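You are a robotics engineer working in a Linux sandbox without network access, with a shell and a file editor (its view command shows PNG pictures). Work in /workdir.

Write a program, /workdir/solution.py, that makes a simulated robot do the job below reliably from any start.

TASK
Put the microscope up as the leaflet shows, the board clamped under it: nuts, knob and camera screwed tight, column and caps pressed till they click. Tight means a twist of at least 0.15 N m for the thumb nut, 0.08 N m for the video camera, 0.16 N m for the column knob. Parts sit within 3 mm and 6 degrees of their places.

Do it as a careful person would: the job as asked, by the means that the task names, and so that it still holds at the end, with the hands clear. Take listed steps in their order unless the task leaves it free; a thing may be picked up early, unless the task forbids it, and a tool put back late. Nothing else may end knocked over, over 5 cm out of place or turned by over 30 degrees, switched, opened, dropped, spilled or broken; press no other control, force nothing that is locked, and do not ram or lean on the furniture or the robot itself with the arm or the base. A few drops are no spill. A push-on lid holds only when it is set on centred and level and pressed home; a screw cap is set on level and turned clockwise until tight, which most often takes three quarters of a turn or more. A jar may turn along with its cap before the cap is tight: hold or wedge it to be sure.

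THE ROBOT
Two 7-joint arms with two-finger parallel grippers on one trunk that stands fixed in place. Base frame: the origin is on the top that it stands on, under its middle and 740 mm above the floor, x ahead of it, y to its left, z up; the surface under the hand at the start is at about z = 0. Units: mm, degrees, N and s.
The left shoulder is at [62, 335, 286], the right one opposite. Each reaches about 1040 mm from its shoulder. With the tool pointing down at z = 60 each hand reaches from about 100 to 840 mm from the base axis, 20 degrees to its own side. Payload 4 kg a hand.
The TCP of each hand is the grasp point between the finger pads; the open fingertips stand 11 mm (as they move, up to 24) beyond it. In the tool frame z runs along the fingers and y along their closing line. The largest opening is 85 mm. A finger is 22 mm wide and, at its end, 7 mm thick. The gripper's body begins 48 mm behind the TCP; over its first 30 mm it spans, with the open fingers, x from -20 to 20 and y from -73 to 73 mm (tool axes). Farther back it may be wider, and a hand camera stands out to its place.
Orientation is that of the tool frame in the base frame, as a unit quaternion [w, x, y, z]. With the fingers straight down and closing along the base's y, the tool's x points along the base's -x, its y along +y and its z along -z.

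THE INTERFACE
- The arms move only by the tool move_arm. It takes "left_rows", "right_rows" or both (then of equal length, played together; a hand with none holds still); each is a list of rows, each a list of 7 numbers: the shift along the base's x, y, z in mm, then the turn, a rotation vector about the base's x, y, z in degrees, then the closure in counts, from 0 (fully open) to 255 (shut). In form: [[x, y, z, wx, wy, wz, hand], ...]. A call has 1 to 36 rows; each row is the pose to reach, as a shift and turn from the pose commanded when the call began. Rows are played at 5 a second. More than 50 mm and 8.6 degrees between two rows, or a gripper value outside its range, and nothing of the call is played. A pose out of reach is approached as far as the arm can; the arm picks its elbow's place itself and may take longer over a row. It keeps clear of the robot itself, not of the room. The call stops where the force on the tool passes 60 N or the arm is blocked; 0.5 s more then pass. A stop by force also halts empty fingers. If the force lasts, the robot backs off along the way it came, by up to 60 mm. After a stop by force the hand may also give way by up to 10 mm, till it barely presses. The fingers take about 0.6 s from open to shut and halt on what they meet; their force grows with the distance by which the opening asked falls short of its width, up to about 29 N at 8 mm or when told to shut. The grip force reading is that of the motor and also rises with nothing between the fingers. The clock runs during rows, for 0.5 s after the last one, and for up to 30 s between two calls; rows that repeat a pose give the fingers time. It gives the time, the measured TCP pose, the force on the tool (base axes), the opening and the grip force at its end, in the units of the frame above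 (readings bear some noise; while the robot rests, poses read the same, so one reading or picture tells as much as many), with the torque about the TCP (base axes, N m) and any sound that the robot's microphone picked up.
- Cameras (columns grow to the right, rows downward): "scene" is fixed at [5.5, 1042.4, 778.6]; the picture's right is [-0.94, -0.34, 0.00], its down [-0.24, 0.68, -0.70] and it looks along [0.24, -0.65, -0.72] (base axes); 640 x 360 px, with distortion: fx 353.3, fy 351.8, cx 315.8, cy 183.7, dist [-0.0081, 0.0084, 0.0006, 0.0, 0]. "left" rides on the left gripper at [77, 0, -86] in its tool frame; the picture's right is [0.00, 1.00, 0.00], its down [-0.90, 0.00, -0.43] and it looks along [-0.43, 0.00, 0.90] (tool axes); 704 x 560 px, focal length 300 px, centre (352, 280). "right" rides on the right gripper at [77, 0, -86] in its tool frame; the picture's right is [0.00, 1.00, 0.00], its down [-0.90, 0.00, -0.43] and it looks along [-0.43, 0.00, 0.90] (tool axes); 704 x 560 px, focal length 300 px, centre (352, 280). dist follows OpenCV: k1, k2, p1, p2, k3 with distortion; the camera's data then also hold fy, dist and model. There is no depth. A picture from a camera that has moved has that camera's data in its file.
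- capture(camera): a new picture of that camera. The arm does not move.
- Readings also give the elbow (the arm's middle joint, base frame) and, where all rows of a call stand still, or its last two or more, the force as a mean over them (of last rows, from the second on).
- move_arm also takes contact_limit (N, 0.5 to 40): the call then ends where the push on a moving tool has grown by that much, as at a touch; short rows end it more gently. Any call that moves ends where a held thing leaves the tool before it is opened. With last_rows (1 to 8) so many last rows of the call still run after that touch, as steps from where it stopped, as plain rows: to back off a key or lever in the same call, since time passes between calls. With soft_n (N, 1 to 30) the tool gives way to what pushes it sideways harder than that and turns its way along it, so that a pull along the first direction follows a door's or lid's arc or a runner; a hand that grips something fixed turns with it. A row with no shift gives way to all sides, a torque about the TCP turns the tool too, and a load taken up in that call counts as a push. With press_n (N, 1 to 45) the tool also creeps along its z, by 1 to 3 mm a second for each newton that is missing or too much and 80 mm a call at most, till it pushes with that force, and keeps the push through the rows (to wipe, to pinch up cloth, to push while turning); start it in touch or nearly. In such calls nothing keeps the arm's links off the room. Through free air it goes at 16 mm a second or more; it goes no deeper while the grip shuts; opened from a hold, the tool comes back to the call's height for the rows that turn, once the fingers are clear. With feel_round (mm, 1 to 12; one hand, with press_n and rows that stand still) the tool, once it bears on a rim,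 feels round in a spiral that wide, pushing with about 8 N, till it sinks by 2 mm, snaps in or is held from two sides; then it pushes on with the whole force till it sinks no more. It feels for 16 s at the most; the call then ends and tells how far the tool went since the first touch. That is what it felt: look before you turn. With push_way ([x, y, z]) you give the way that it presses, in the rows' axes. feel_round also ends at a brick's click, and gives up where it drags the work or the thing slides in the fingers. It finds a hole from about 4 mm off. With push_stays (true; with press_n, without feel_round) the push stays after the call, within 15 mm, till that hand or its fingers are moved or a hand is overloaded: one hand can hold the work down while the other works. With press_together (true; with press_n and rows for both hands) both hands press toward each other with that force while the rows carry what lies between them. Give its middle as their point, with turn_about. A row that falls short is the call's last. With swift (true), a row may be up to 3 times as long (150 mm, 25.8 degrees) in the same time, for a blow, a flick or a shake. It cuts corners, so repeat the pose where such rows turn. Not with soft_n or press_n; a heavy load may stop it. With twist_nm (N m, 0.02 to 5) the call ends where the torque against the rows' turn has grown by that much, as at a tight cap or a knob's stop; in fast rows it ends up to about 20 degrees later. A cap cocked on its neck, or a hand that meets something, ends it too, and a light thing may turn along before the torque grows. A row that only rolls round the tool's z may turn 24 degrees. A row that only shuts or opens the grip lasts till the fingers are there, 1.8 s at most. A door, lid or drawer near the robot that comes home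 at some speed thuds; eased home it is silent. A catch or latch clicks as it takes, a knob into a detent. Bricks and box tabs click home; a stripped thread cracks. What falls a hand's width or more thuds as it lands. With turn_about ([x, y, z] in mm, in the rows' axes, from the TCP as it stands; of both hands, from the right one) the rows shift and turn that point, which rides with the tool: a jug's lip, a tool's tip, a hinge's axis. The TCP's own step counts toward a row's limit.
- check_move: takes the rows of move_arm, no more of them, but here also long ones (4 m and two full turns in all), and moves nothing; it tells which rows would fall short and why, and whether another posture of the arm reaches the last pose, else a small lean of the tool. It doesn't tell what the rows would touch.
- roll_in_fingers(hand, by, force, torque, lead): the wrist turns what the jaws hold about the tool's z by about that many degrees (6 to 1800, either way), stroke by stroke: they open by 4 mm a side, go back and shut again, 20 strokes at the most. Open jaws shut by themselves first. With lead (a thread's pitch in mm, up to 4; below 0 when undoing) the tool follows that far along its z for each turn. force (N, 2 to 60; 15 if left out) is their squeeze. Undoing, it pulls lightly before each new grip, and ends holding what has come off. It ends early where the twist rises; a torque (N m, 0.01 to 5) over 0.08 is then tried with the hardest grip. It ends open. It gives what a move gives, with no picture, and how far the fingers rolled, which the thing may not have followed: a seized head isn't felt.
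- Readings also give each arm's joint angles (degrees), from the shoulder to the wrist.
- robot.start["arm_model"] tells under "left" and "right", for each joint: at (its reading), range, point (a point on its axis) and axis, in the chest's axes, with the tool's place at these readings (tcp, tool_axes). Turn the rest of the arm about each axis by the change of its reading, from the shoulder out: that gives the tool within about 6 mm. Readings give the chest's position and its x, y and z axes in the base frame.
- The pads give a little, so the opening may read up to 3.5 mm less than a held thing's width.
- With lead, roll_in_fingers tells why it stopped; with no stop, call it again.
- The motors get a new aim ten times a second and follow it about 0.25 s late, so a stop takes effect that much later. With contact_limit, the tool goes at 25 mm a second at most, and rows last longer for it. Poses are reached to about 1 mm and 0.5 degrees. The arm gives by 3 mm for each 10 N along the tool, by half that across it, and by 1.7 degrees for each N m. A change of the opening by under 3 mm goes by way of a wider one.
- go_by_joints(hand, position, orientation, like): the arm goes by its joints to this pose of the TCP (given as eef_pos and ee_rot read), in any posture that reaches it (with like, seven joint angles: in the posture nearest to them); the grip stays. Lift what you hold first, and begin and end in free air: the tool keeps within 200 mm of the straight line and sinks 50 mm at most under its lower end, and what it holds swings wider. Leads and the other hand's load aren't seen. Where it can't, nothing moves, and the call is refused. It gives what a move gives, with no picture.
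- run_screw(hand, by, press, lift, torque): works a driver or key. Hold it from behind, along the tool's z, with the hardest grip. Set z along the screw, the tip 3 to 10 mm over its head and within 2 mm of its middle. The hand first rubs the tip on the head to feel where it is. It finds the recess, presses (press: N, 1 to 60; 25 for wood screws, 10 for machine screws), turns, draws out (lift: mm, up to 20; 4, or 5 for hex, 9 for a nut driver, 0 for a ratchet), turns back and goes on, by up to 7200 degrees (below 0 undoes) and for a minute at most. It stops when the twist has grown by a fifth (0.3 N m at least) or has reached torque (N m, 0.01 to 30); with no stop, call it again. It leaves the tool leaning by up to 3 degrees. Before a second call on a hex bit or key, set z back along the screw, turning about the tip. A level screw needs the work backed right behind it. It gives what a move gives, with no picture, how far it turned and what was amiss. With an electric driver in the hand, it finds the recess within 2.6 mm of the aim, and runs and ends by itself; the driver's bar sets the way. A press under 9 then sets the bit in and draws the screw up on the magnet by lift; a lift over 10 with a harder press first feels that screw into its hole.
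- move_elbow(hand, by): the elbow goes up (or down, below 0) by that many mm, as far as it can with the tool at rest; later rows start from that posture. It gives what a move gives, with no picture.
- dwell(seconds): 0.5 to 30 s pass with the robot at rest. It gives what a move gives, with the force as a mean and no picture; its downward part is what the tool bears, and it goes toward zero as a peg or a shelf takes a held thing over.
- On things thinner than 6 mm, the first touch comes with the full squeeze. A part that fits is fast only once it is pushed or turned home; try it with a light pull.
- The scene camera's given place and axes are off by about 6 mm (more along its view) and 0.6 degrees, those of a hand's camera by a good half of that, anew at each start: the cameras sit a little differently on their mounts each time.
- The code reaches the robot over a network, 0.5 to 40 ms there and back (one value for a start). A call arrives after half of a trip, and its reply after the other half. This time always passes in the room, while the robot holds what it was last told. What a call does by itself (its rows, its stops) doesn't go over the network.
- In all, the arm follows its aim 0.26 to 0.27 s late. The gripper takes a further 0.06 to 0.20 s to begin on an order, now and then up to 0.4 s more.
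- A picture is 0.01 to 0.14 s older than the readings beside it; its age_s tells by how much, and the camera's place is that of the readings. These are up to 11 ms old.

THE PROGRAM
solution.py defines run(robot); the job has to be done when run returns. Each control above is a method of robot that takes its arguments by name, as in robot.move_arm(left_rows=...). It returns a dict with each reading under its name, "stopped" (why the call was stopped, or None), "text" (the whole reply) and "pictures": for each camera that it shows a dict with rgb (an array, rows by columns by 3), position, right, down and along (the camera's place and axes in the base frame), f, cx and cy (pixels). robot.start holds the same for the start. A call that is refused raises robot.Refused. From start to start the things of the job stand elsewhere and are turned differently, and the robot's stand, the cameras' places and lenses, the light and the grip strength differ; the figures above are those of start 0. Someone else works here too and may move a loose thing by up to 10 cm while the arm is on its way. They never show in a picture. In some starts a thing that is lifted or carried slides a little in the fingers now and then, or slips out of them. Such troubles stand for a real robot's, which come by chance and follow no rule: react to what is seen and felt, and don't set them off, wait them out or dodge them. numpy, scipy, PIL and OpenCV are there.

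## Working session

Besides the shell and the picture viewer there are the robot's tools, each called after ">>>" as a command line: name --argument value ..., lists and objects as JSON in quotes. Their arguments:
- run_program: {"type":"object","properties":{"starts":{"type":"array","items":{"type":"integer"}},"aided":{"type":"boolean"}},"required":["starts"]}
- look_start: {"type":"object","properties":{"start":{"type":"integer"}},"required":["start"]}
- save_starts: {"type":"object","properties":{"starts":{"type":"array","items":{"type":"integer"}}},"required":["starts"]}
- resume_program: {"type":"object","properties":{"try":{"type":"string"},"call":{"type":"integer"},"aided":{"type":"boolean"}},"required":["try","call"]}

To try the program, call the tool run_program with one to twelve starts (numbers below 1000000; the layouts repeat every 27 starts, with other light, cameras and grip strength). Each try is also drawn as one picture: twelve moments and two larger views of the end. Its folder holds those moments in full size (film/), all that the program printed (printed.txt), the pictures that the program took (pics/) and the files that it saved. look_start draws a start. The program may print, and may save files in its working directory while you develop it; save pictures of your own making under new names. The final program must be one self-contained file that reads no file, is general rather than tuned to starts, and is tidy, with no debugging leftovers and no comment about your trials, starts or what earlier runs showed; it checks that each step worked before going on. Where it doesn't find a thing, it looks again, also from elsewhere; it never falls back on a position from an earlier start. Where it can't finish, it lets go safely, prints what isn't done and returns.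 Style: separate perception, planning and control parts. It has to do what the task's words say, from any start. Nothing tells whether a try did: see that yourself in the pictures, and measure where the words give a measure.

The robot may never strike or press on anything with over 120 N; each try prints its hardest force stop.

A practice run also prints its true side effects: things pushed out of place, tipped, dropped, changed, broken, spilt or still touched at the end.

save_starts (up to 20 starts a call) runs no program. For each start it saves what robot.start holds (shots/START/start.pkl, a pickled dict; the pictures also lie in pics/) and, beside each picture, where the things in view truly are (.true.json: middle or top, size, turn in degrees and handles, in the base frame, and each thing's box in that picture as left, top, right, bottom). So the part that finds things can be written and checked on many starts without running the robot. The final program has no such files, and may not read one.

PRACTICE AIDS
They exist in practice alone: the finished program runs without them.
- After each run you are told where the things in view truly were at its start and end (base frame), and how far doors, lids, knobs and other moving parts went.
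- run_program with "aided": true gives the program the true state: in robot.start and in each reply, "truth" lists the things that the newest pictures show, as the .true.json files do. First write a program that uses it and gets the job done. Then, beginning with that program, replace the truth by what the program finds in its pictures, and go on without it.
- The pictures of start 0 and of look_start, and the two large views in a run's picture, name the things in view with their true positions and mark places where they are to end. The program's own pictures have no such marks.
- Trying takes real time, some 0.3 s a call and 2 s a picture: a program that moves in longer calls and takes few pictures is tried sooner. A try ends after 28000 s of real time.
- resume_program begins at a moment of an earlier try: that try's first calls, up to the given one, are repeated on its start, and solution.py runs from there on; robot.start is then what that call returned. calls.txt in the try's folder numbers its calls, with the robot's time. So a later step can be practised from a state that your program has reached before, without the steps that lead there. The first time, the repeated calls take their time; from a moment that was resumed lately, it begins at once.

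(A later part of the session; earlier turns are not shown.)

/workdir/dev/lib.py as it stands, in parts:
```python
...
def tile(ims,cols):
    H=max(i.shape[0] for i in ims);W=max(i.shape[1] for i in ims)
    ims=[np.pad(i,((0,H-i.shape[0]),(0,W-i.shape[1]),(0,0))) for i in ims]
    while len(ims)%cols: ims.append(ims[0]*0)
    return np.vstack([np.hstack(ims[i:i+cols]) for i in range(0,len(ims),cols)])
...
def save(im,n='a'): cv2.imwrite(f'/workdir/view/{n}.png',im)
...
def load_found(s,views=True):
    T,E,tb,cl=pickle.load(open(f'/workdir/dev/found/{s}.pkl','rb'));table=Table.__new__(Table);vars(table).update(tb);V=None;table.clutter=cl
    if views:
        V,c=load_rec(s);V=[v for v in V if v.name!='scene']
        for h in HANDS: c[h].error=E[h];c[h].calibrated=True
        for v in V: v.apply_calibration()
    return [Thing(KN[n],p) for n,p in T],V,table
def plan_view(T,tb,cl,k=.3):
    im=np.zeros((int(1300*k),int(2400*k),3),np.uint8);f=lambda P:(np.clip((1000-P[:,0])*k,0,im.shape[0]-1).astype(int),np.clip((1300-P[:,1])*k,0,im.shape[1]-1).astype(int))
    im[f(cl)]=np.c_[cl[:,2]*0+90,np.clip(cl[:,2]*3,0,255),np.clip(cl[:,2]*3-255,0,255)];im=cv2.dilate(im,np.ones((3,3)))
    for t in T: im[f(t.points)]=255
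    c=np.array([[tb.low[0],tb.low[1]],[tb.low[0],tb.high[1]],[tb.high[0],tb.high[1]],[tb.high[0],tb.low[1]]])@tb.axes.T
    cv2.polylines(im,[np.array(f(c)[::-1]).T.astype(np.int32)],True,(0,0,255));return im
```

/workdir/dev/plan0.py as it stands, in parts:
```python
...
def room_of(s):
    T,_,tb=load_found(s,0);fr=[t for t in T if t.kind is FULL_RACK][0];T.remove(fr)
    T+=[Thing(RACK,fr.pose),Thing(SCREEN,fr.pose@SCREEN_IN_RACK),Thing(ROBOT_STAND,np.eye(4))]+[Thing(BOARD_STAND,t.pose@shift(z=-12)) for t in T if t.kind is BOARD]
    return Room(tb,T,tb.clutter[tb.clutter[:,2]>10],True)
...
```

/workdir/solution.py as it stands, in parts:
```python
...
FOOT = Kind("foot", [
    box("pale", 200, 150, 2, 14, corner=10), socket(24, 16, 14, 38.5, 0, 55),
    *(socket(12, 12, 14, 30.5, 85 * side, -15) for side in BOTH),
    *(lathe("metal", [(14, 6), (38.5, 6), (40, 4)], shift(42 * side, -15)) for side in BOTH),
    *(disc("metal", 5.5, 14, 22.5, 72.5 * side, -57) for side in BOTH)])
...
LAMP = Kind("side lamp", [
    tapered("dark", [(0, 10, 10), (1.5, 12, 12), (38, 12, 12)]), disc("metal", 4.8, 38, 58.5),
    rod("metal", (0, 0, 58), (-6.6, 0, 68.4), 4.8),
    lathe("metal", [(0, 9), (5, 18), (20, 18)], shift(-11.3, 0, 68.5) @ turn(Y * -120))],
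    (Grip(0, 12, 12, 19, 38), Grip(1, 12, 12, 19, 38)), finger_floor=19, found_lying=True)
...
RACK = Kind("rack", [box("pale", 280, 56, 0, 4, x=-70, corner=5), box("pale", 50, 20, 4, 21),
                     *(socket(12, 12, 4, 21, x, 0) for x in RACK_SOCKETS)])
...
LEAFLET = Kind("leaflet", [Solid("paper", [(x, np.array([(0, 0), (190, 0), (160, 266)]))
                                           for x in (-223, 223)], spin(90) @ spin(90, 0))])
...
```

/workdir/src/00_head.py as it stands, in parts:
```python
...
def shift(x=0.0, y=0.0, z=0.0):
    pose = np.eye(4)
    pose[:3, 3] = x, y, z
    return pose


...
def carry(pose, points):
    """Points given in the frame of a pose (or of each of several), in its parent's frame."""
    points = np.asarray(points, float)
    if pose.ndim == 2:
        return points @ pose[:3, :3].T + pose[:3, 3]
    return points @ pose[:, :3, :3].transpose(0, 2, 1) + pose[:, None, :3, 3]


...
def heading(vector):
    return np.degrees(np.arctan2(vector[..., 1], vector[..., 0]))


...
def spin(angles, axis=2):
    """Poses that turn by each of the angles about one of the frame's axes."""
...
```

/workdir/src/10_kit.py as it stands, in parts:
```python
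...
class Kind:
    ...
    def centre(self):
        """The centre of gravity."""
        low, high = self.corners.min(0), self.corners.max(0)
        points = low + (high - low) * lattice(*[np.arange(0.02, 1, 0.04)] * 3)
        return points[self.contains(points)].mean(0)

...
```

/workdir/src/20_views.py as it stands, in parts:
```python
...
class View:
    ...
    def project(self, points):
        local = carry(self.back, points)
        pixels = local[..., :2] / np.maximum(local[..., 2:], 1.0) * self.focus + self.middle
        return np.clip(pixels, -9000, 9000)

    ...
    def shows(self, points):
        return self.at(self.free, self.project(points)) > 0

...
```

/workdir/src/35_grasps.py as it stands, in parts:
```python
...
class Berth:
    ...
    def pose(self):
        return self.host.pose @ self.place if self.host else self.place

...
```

```bash
cd /workdir && cat dev/lib.py dev/plan0.py dev/rec.py dev/det1.py
```

```text
import glob,pickle,time,sys,os,json
for _f in sorted(glob.glob('/workdir/src/[0-9]*.py')): exec(compile(open(_f).read(),_f,'exec'))
np.set_printoptions(precision=2,suppress=True,linewidth=170)
def tile(ims,cols):
    H=max(i.shape[0] for i in ims);W=max(i.shape[1] for i in ims)
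    ims=[np.pad(i,((0,H-i.shape[0]),(0,W-i.shape[1]),(0,0))) for i in ims]
    while len(ims)%cols: ims.append(ims[0]*0)
    return np.vstack([np.hstack(ims[i:i+cols]) for i in range(0,len(ims),cols)])
class FakeArm:
    def __init__(s,h,t): s.hand=h;s.joints,s.pose,s.opening=t
def recfile(s): return sorted(glob.glob(f'/workdir/runs/*_start{s}/rec.pkl'))[-1]
def load_rec(s,tags=('start','survey','end')):
    cams={n:Camera() for n in('scene',*HANDS)};views=[]
    for n,p,tag,st in pickle.load(open(recfile(s),'rb')):
        if tag not in tags: continue
        p=dict(p,rgb=cv2.imdecode(p['rgb'],1));arms={h:FakeArm(h,t) for h,t in st.items()}
        v=view_without_robot(p,cams[n],arms.values(),arms.get(n));v.name=n;v.tag=tag
        if cams[n].table_colour is None: cams[n].table_colour=table_colour_in([v])
        v.find_table();views.append(v)
    return views,cams
def masked(v,f=.4):
    im=v.rgb[:,:,::-1].copy();im[v.table,1]=200;im[v.free==0]//=2
    return cv2.resize(im,None,fx=f,fy=f,interpolation=cv2.INTER_AREA)
def save(im,n='a'): cv2.imwrite(f'/workdir/view/{n}.png',im)
KN={'microscope foot':FOOT,'small screen':FULL_RACK,**{k.name:k for k in LAID_OUT}}
def true_things(s):
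    out={}
    for f in glob.glob(f'/workdir/shots/{s%27}/pics/*.true.json'):
        d=json.load(open(f))
        for t in (d['things'] if 'things' in d else d['truth']):
            if t['name'] in KN: out[t['name'],tuple(t['centre'])]=t
    return [truth_thing(t) for t in out.values()]
def truth_thing(t):
    k=KN[t['name']];c=(SCREEN if k is FULL_RACK else k).corners;m=(c.min(0)+c.max(0))/2
    return Thing(k,shift(*t['centre'][:2],k.found_at)@spin(t['yaw'])@shift(-m[0],-m[1]))
def draw(v,things,im=None,col=(0,255,0)):
    im=v.rgb[:,:,::-1].copy() if im is None else im
    for t in things:
        for q in v.project(outline([t],v,(),2)[0]): im[int(q[1]+.5),int(q[0]+.5)]=col
    return im
def crop(v,t,size=200,things=None,label='',r=None):
    c=v.project(t.centre);r=r or max(20,1.5*t.kind.radius*300/max(50,carry(inverse(v.pose),t.centre)[2]));k=size/2/r
    M=np.array([[k,0,size/2-k*c[0]],[0,k,size/2-k*c[1]]]);im=cv2.warpAffine(v.rgb[:,:,::-1].copy(),M,(size,size),flags=cv2.INTER_CUBIC)
    im=(255*(im/255.)**.7).astype(np.uint8)
    for u in ([t] if things is None else things):
        for q in v.project(outline([u],v,(),3/k)[0])@M[:,:2].T+M[:,2]: cv2.circle(im,(int(q[0]+.5),int(q[1]+.5)),0,(0,255,0),-1)
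    cv2.putText(im,label,(2,12),0,.4,(0,255,255),1);return im
def load_found(s,views=True):
    T,E,tb,cl=pickle.load(open(f'/workdir/dev/found/{s}.pkl','rb'));table=Table.__new__(Table);vars(table).update(tb);V=None;table.clutter=cl
    if views:
        V,c=load_rec(s);V=[v for v in V if v.name!='scene']
        for h in HANDS: c[h].error=E[h];c[h].calibrated=True
        for v in V: v.apply_calibration()
    return [Thing(KN[n],p) for n,p in T],V,table
def plan_view(T,tb,cl,k=.3):
    im=np.zeros((int(1300*k),int(2400*k),3),np.uint8);f=lambda P:(np.clip((1000-P[:,0])*k,0,im.shape[0]-1).astype(int),np.clip((1300-P[:,1])*k,0,im.shape[1]-1).astype(int))
    im[f(cl)]=np.c_[cl[:,2]*0+90,np.clip(cl[:,2]*3,0,255),np.clip(cl[:,2]*3-255,0,255)];im=cv2.dilate(im,np.ones((3,3)))
    for t in T: im[f(t.points)]=255
    c=np.array([[tb.low[0],tb.low[1]],[tb.low[0],tb.high[1]],[tb.high[0],tb.high[1]],[tb.high[0],tb.low[1]]])@tb.axes.T
    cv2.polylines(im,[np.array(f(c)[::-1]).T.astype(np.int32)],True,(0,0,255));return im
exec(open('/workdir/dev/lib.py').read())
def room_of(s):
    T,_,tb=load_found(s,0);fr=[t for t in T if t.kind is FULL_RACK][0];T.remove(fr)
    T+=[Thing(RACK,fr.pose),Thing(SCREEN,fr.pose@SCREEN_IN_RACK),Thing(ROBOT_STAND,np.eye(4))]+[Thing(BOARD_STAND,t.pose@shift(z=-12)) for t in T if t.kind is BOARD]
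    return Room(tb,T,tb.clutter[tb.clutter[:,2]>10],True)
def plan_all(s,room,verbose):
    foot=[t for t in room.things if t.kind is FOOT][0];hosts={FOOT:foot};done=[];line=[];T0=time.process_time()
    for st in STEPS:
        for n in range(3):
            t0=time.process_time();goal=Berth(st.kind,st.place,hosts[st.host],st.travel,st)
            r=plan_move(room,{'left':0,'right':0},[t for t in room.things if t.kind is st.kind and t not in done],goal);dt=time.process_time()-t0
            if not r: line.append(f'{st.name} NONE {dt:.0f}s');part=[t for t in room.things if t.kind is st.kind and t not in done][0];part.pose=goal.pose;break
            part,tr=r;put=Approach(room,tr.hand,tr.goal,part).best_stance(tr.grasp)
            a=part.pose@tr.take.likeness@tr.grasp.tool;b=tr.goal.pose@put.likeness@tr.grasp.tool
            txt='%s %s%s %.1f=%.1f+%.1f+%.1f w%.0f tilt %.0f/%.0f'%(st.name,tr.hand[0],'' if tr.goal is goal else ' VIA'+(tr.goal.host.kind.name if tr.goal.host else ''),tr.cost,tr.grasp.cost,tr.take.cost,put.cost,tr.grasp.width,np.degrees(np.arcsin(a[2,0])),np.degrees(np.arcsin(b[2,0])))+(' str %d'%put.stroke if st.thread else '')+' %.1fs'%dt
            if verbose: print(txt,'tip',carry(tr.grasp.tool,(0,0,fingertip(tr.grasp.width))).round(1),'op',tr.take.opening,put.opening)
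            if tr.cost>10 or tr.goal is not goal or dt>6 or (st.thread and put.stroke<100): line.append(txt)
            part.pose=tr.goal.pose
            if tr.goal is goal: break
        if st.thread: part.pose=part.pose@shift(z=-st.thread.run)
        done.append(part);hosts[st.kind]=part
    print(s,'%.0fs'%(time.process_time()-T0),'' if verbose else ' | '.join(line),flush=True)
if __name__=='__main__':
    for s in map(int,sys.argv[1:]): plan_all(s,room_of(s),len(sys.argv)==2)
import pickle,sys,time
@dataclass
class Room0:
    table: object
    things: list
    clutter: np.ndarray
    surveyed: bool=False
def run(robot):
    sys.stdout=open('log.txt','w',buffering=1)
    arms={h:Arm(robot,h) for h in HANDS};cams={n:Camera() for n in('scene',*HANDS)};views=[];rec=[]
    def add(n,p,tag):
        v=view_without_robot(p,cams[n],arms.values(),arms.get(n))
        if cams[n].table_colour is None: cams[n].table_colour=table_colour_in([v])
        v.find_table();views.append(v)
        q=dict(p);q['rgb']=cv2.imencode('.png',np.asarray(p['rgb']))[1]
        rec.append((n,q,tag,{h:(a.joints,a.pose,a.opening) for h,a in arms.items()}))
    for n,p in robot.start['pictures'].items(): add(n,p,'start')
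    room=Room0(Table(views),[Thing(ROBOT_STAND,np.eye(4))],np.zeros((0,3)))
    for a in arms.values():
        if a.pose[2,3]<LOOKING_HEIGHT: a.glide(shift(z=LOOKING_HEIGHT-a.pose[2,3])@a.pose)
    def go(a,q):
        t=time.process_time();r=plan_route(Obstacles(room,a.hand,arms[OTHER[a.hand]].joints),a.joints,q,85);t=time.process_time()-t
        if r is None: print('no route',a.hand,a.joints,q.round());return False
        try: a.follow(r)
        except Exception as e: print('EXC',e);return False
        print(a.hand,len(r),q.round(),(a.joints-q).round(),a.pose[:3,3],'%.2f'%t);return True
    def park(a):
        o=Obstacles(room,a.hand,arms[OTHER[a.hand]].joints)
        any(go(a,q) for q in PARKED[o.room_for_arm(PARKED,85)>20])
    park(arms['left'])
    for h in('right','left'):
        a=arms[h]
        for q in survey_postures(h,0):
            tool=chain(h,q)[2];o=Obstacles(room,h,arms[OTHER[h]].joints)
            if room.table.depth_of(tool[:3,3])<-40 or o.room_for_arm(q[None],85)[0]<15: continue
            if go(a,q):
                add(h,robot.capture(camera=h)['pictures'][h],'survey');room.table=Table(views)
        park(a)
    add('scene',robot.capture(camera='scene')['pictures']['scene'],'end')
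    print(heading(room.table.axes[:,0]),room.table.low,room.table.high)
    pickle.dump(rec,open('rec.pkl','wb'))
exec(open('/workdir/dev/lib.py').read())
cal=pickle.load(open('/workdir/dev/cal0.pkl','rb'));os.makedirs('/workdir/dev/found',exist_ok=True)
for s in map(int,sys.argv[1:]):
    V,c=load_rec(s);tb=Table(V);V=[v for v in V if v.name!='scene'];t0=time.process_time()
    T=find_kit(V,tb);dt=time.process_time()-t0;bad=[]
    for g in true_things(s):
        own=[t for t in T if t.kind is g.kind]
        if g.kind.found_lying:
            m=(g.kind.corners.min(0)+g.kind.corners.max(0))/2
            d=min([(length((carry(t.pose,m)-carry(g.pose,m))[:2])-3,0) for t in own]+[(999,0)])
        else: d=min([gap(t.pose@l,g.pose) for t in own for l in g.kind.likenesses]+[(999,0)],key=sum)
        if d[0]>4 or d[1]>(8 if g.kind.symmetry==ROUND else 4): bad.append((g.kind.name,np.round(d)))
    e=[np.abs(c[h].error-cal[s,h][0])[:3].max() if (s,h) in cal else -1 for h in HANDS]
    print(s,'%.0fs'%dt,'wall',heading(tb.axes[:,0]),[c[h].calibrated for h in HANDS],np.round(e,1),bad,' '.join('%s %.2f/%.2f'%(k.name.split()[-1],(MARKS[k]+[0,0,0])[n-1],(MARKS[k]+[0,0,0])[n]) for k,n in LAID_OUT.items() if (MARKS[k]+[0,0,0])[n-1]<.55 or (MARKS[k]+[0,0,0])[n]>.35),flush=True)
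    pickle.dump(([(t.kind.name,t.pose) for t in T],{h:c[h].error for h in HANDS},vars(tb),find_clutter(V,tb,T+[Thing(ROBOT_STAND,np.eye(4))]+[Thing(BOARD_STAND,t.pose@shift(z=-12)) for t in T if t.kind is BOARD])),open(f'/workdir/dev/found/{s}.pkl','wb'))
```

```bash
cd /workdir && export OPENBLAS_NUM_THREADS=1 && ls dev/found && time timeout 550 python dev/plan0.py 7
```

```text
0.pkl
1.pkl
10.pkl
11.pkl
12.pkl
13.pkl
2.pkl
24.pkl
3.pkl
4.pkl
5.pkl
6.pkl
7.pkl
8.pkl
9.pkl
stage plate r 2.1=1.7+0.2+0.3 w54 tilt -0/-0 0.6s tip [4.  0.  1.2] op 70.0 70.0
logic board r 5.7=5.3+0.4+0.1 w28 tilt -15/-15 0.5s tip [-6.6  0.   3.2] op 44.0 44.0
right board clamp r 4.2=2.3+0.1+1.9 w16 tilt 7/7 1.0s tip [1.2 0.  5.6] op 32.0 32.0
left board clamp l 6.4=2.3+1.0+3.1 w16 tilt -7/-7 0.3s tip [1.2 0.  5.6] op 32.0 32.0
right thumb nut r 1.9=1.9+0.0+0.0 w24 tilt -0/-0 str 150 0.5s tip [-0.   0.   2.5] op 40.3 40.3
left thumb nut l 1.9=1.9+0.1+0.0 w24 tilt 0/0 str 150 0.2s tip [0.  0.  2.5] op 40.3 40.3
right dimmer cap r 2.3=1.6+0.0+0.7 w22 tilt 0/-0 3.2s tip [-0.   0.   3.5] op 37.6 37.6
left dimmer cap l 2.3=1.6+0.0+0.7 w22 tilt 0/-0 0.6s tip [0.  0.  3.5] op 37.6 37.6
column l 5.1=4.7+0.4+0.1 w24 tilt 45/-45 0.1s tip [-0.  -0.7 64.9] op 40.0 40.0
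lower spacer l 4.3=2.2+0.0+2.0 w28 tilt -25/-25 6.6s tip [0.2 0.  7.6] op 44.0 44.0
ring light l 2.8=1.8+0.3+0.7 w18 tilt -7/-7 0.7s tip [ -0.  -30.3   2.5] op 34.0 34.0
lens arm l 2.1=1.4+0.3+0.4 w18 tilt 7/7 0.5s tip [ -0.  -33.3   2.5] op 34.0 34.0
upper spacer l 4.4=2.2+0.8+1.4 w28 tilt -25/-25 0.9s tip [4.2 0.  7.6] op 44.0 44.0
screen bracket r 1.2=0.9+0.3+0.0 w28 tilt -0/-0 0.5s tip [46.6  0.   4. ] op 44.0 44.0
column knob l 1.4=1.4+0.0+0.0 w32 tilt -0/0 str 150 0.2s tip [-0.  0.  8.] op 47.7 47.7
zoom lens l 0.6=0.5+0.0+0.0 w40 tilt 0/0 0.2s tip [-0.  0. 36.] op 56.0 56.0
video camera l 1.2=0.9+0.2+0.0 w41 tilt -7/-7 str 150 0.3s tip [ 1.2  0.  11.3] op 57.4 57.4
screen r 0.8=0.4+0.3+0.0 w14 tilt -0/-0 1.0s tip [ 0.  0. 38.] op 30.0 30.0
right side lamp r VIArack 5.5=5.0+0.2+0.3 w12 tilt -33/55 41.5s tip [-0.  -0.6 28. ] op 28.0 28.0
right side lamp l 6.4=4.8+1.2+0.4 w12 tilt -45/-45 3.5s tip [ 0.   3.1 29.4] op 28.0 28.0
7 76s 
real	1m16.493s
user	1m15.592s
sys	0m0.820s
```

View /workdir/start0/pics/000_scene.png

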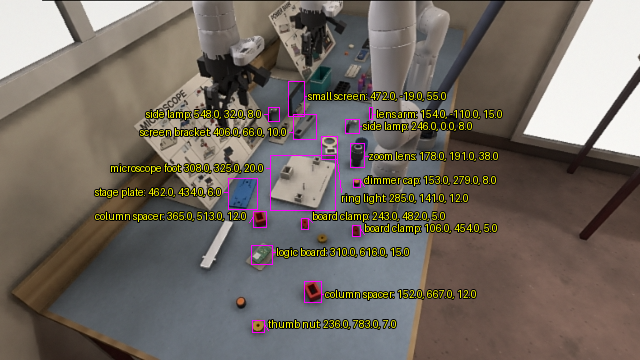

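```bash
cd /workdir && ls view runs | head -100; ls runs/004* | head -30
```

```text
runs:
002_start1
004_start0
005_start10
005_start2
005_start6
005_start8
006_start2
007_start115
007_start142
007_start169
007_start196
007_start34
007_start61
007_start7
007_start88
008_start7
009_start7
010_start7
011_start7
012_start7
013_start7
014_start7
015_start1
015_start24
015_start3
015_start4
016_start0
016_start1
016_start10
016_start11
016_start12
016_start13
016_start2
016_start5
016_start6
016_start7
016_start8
016_start9

view:
a.png
b.png
ov0.png
ov1.png
ov2.png
calls.txt
film
film.png
pics
printed.txt
solution.py
```

```bash
cd /workdir && export OPENBLAS_NUM_THREADS=1 && ls runs/004_start0/pics runs/005_start2/pics runs/006_start2/pics | head -80; cat dev/rect.py | head -30
```

```text
runs/004_start0/pics:
000_left.json
000_left.png
000_right.json
000_right.png
000_scene.json
000_scene.png
003_left.json
003_left.png
006_left.json
006_left.png
008_left.json
008_left.png
010_left.json
010_left.png
012_left.json
012_left.png
014_left.json
014_left.png
017_left.json
017_left.png
019_left.json
019_left.png
021_left.json
021_left.png
023_left.json
023_left.png
025_left.json
025_left.png
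028_left.json
028_left.png
030_left.json
030_left.png
032_left.json
032_left.png
036_left.json
036_left.png
038_left.json
038_left.png
040_left.json
040_left.png
043_left.json
043_left.png
046_right.json
046_right.png
049_right.json
049_right.png
051_right.json
051_right.png

runs/005_start2/pics:
000_left.json
000_left.png
000_right.json
000_right.png
000_scene.json
000_scene.png

runs/006_start2/pics:
000_left.json
000_left.png
000_right.json
000_right.png
000_scene.json
000_scene.png
from measure import *
def rect(v,E,T,x0,x1,y0,y1,s,g=5):
    C=shift(0,0,E[7])@moved(cam(v),E[:6]);xs,ys=np.meshgrid(np.arange(x0,x1,1/s),np.arange(y1,y0,-1/s))
    u=proj(C,[E[6],0,0,0,0],carry(T,np.c_[xs.ravel(),ys.ravel(),0*xs.ravel()])).reshape(*xs.shape,2).astype(np.float32)
    im=cv2.remap(np.ascontiguousarray(v['rgb'][:,:,::-1]),u,None,cv2.INTER_CUBIC);im=(255*(im/255.)**.8).astype(np.uint8)
    for a in range(-(-x0//g)*g,x1,g):
        for b in range(-(-y0//g)*g,y1,g): cv2.circle(im,(int((a-x0)*s),int((y1-b)*s)),1 if a and b else 2,(0,255,0),-1)
        if a%(2*g)==0: cv2.putText(im,str(a),(int((a-x0)*s)-8,10),0,.35,(0,255,255))
    for b in range(-(-y0//(2*g))*2*g,y1,2*g): cv2.putText(im,str(b),(0,int((y1-b)*s)+3),0,.35,(0,255,255))
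    o=np.zeros((480,480,3),np.uint8);o[:im.shape[0],:im.shape[1]]=im[:480,:480];return o
import re
EE=[np.array(l.split('[')[1].split(']')[0].split(),float) for l in open('../dims.txt') if l[0]=='E']
ims=[rect(load('stage')[3],EE[1],at(220.6,303.2,10.9,11),0,60,-30,30,8),
 rect(load('lamp')[0],EE[3],shift(1,0,0)@M['lamp'][0],-50,30,-2,78,6),
 rect(load('zoom')[4],EE[6],at(359,-274,0)@turn(X*90),-40,40,0,80,6),
 rect(load('screen')[0],EE[5],at(458,-222,-95,4),-200,100,-150,150,1.6,20),
 rect(load('post')[1],EE[0],turn(X*90),-200,200,0,400,1.2,20),
 rect(load('post')[3],EE[0],turn(X*90),-200,200,0,400,1.2,20)]
cv2.imwrite('/workdir/view/a.png',tile(ims,3))
def tri(obs):
    A=np.zeros((3,3));b=np.zeros(3)
    for v,E,u in obs:
        H=aim(v,*T['post'],490)[1];q=np.linalg.inv(H)@[u[0]*1960/1932%490,u[1]*1960/1932%490,1];q=q[:2]/q[2]
        C=moved(cam(v),E[:6]);d=unit(C[:3,:3]@[(q[0]-351.5)/299,(q[1]-279.5)/299,1]);N=np.eye(3)-np.outer(d,d);A+=N;b+=N@C[:3,3]
    return np.linalg.solve(A,b).round()
p=load('post')
for a,b in(((1281,1758),(1561,1710)),((1333,1708),(1611,1757)),((1281,1778),(1567,1733)),((1115,1583),(1778,1583)),((1199,1665),(1693,1663))): print(tri([(p[1],EE[0],a),(p[3],EE[0],b)]))
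c=pickle.load(open('../shots/11/start.pkl','rb'))['pictures']['scene']
for u,v in((418,248),(570,85),(560,20)):
    d=c['along']+c['right']*(u-c['cx'])/c['f']+c['down']*(v-c['cy'])/c['fy'];print('pole',(c['position']-d*c['position'][1]/d[1]).round())
```

```bash
cd /workdir && export OPENBLAS_NUM_THREADS=1 && cat > /tmp/l.py <<'E'
exec(open('/workdir/dev/lib.py').read())
ims=[]
for s in (0,7):
  T,V,tb=load_found(s)
  for t in T:
    if t.kind is LEAFLET:
        F=t.pose@shift(0,0.7,1)@spin(-30,0)
        xs,zs=np.meshgrid(np.arange(-210,210,.5),np.arange(304,0,-.5));P=carry(F,np.c_[xs.ravel(),0*xs.ravel(),zs.ravel()])
        v=max(V,key=lambda v:v.shows(P[::97]).mean()**3*np.ptp(v.project(P[::97]).clip(0,700),axis=0).prod())
        ims.append(cv2.remap(v.rgb[:,:,::-1].copy(),v.project(P).reshape(*xs.shape,2).astype(np.float32),None,cv2.INTER_CUBIC))
save(tile(ims,2))
E
python /tmp/l.py
```

```text
(no output)
```

View /workdir/view/a.png

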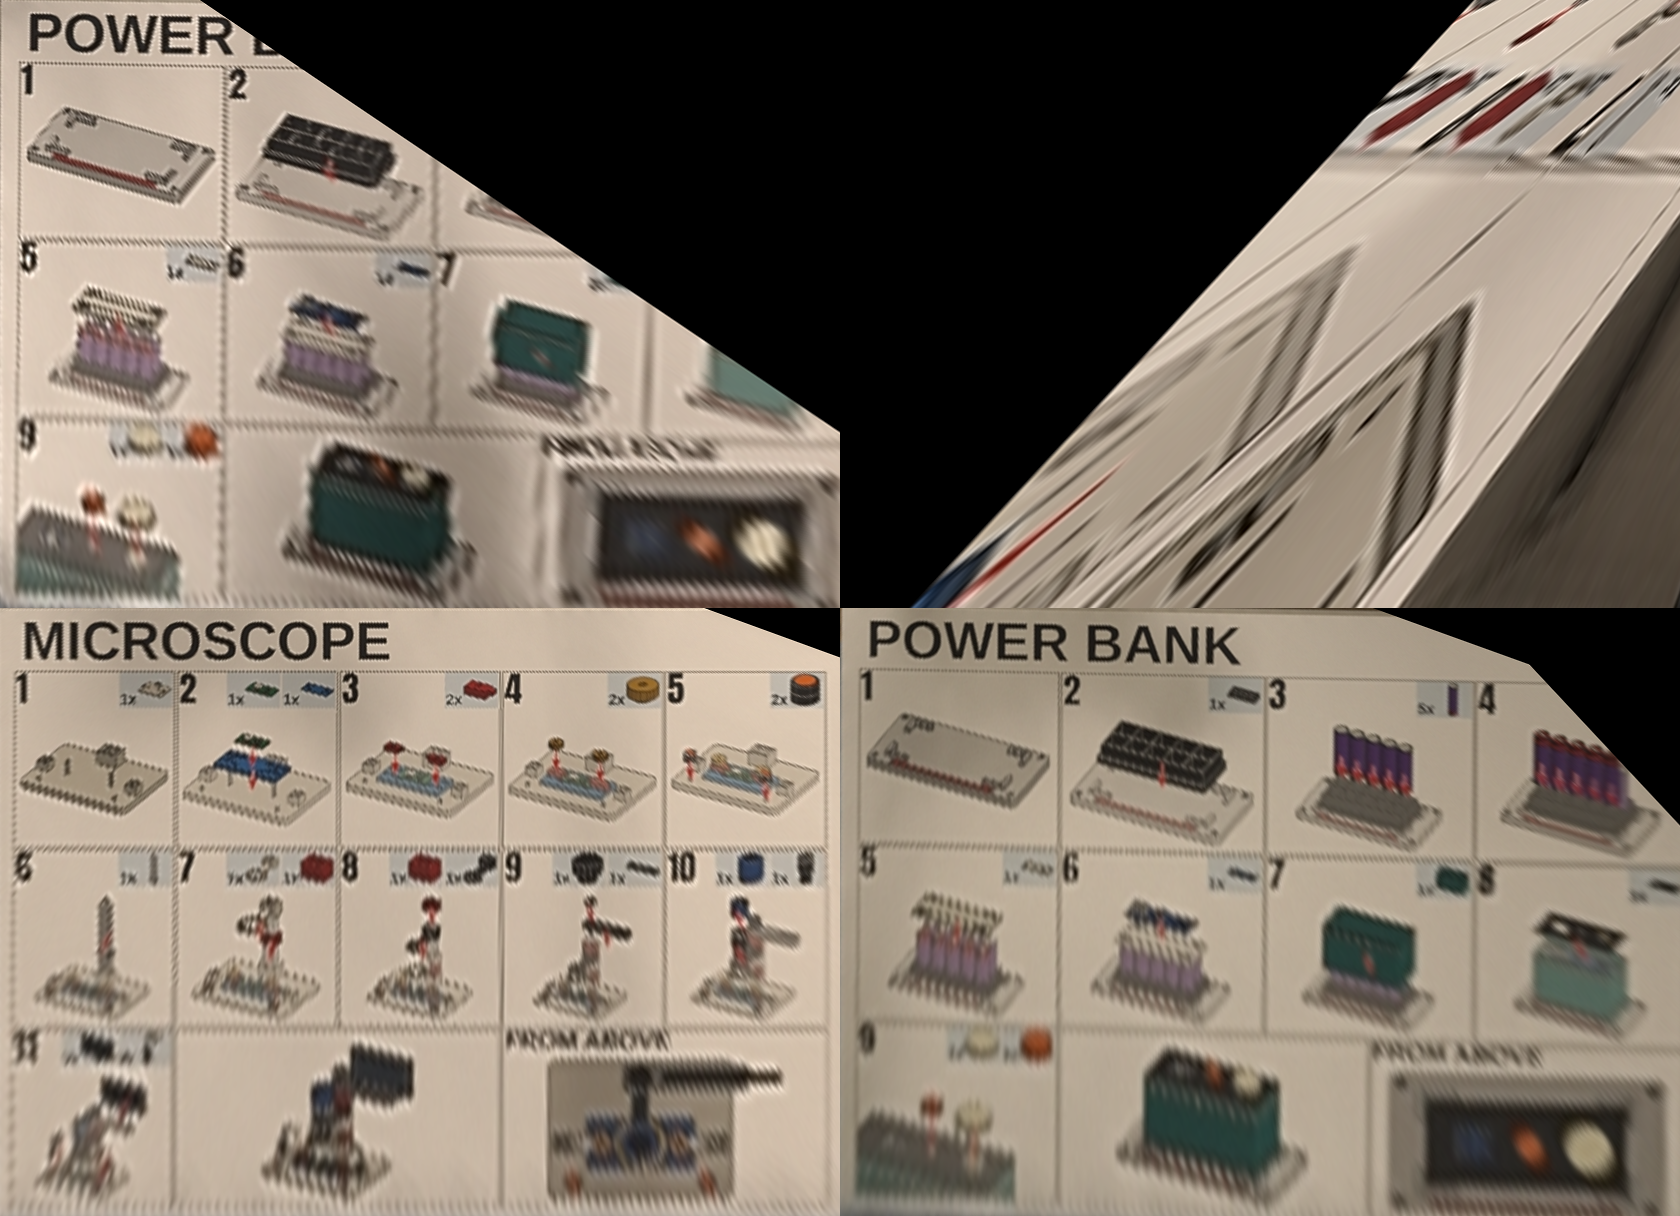

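```bash
cd /workdir && export OPENBLAS_NUM_THREADS=1 && cat > /tmp/l.py <<'E'
exec(open('/workdir/dev/plan0.py').read().split("if __name__")[0])
for s in (0,1,2,3,4,5,6,7,8,9,10,11,12,13,24):
    room=room_of(s);f=[t for t in room.things if t.kind is FOOT][0];r=[t for t in room.things if t.kind is RACK][0]
    print(s,'foot',f.pose[:2,3].round(),round(heading(f.pose[:3,1])),'rack',r.pose[:2,3].round(),round(heading(r.pose[:3,1])),[ (t.centre.round(),round(heading(t.pose[:3,2])),t.pose[2,1].round(1)) for t in room.things if t.kind is LAMP])
ims=[]
for s in (7,1,3,24):
    T,_,tb=load_found(s,0);ims.append(plan_view(T,tb,tb.clutter,.35))
save(tile(ims,2))
E
python /tmp/l.py | sed 's/array//g;s/np.float64//g'
```

```text
0 foot [308. 325.] 2 rack [472. -19.] 0 [(([552.,  32.,   8.]), -65, (1.0)), (([250.,  -2.,   8.]), -83, (1.0))]
1 foot [300. 671.] -90 rack [476. 390.] 0 [(([454., 714.,   9.]), 33, (1.0)), (([327., 323.,   8.]), 100, (1.0))]
2 foot [ 266. -186.] -2 rack [ 479. -511.] 0 [(([487., -87.,   8.]), -27, (1.0)), (([ 200., -510.,    9.]), -29, (1.0))]
3 foot [ 311. -136.] 40 rack [ 707. -258.] 43 [(([ 479., -135.,    9.]), -65, (1.0)), (([495., -61.,   8.]), 62, (1.0))]
4 foot [391. 356.] -175 rack [477.  -9.] 0 [(([ 36., 106.,   8.]), 161, (1.0)), (([440.,  65.,  12.]), -58, (1.0))]
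5 foot [179. 145.] -108 rack [ 428. -263.] -4 [(([251., -43.,   8.]), -50, (1.0)), (([ 197., -156.,    8.]), 24, (1.0))]
6 foot [201. -75.] -39 rack [ 462. -419.] 0 [(([ 360., -461.,    9.]), -156, (1.0)), (([ 279., -435.,    9.]), -72, (1.0))]
7 foot [217.  95.] 180 rack [ 458. -219.] -5 [(([398., 182.,   9.]), 145, (1.0)), (([ 507., -155.,    8.]), 91, (1.0))]
8 foot [221. -46.] 163 rack [ 474. -276.] 1 [(([ 378., -175.,    8.]), 85, (1.0)), (([ 174., -300.,    8.]), 33, (1.0))]
9 foot [ 329. -137.] 45 rack [ 699. -235.] 45 [(([457., -53.,   8.]), 158, (1.0)), (([ 605., -351.,    8.]), 13, (1.0))]
10 foot [286. -91.] -10 rack [ 477. -409.] 0 [(([448., -90.,   9.]), -21, (1.0)), (([ 406., -354.,    8.]), 128, (1.0))]
11 foot [283. -79.] 0 rack [ 472. -407.] 1 [(([ 192., -223.,    8.]), -2, (1.0)), (([ 404., -135.,    9.]), -20, (1.0))]
12 foot [331. 159.] 93 rack [ 468. -215.] 0 [(([ 258., -302.,    8.]), -75, (1.0)), (([ 153., -123.,    8.]), 78, (1.0))]
13 foot [177.  11.] 91 rack [ 426. -360.] 0 [(([ 408., -211.,   12.]), 177, (1.0)), (([ 489., -407.,    8.]), 83, (1.0))]
24 foot [285. 420.] 0 rack [477.  90.] 0 [(([553., 138.,   8.]), 85, (1.0)), (([502., 110.,  12.]), 103, (1.0))]
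```

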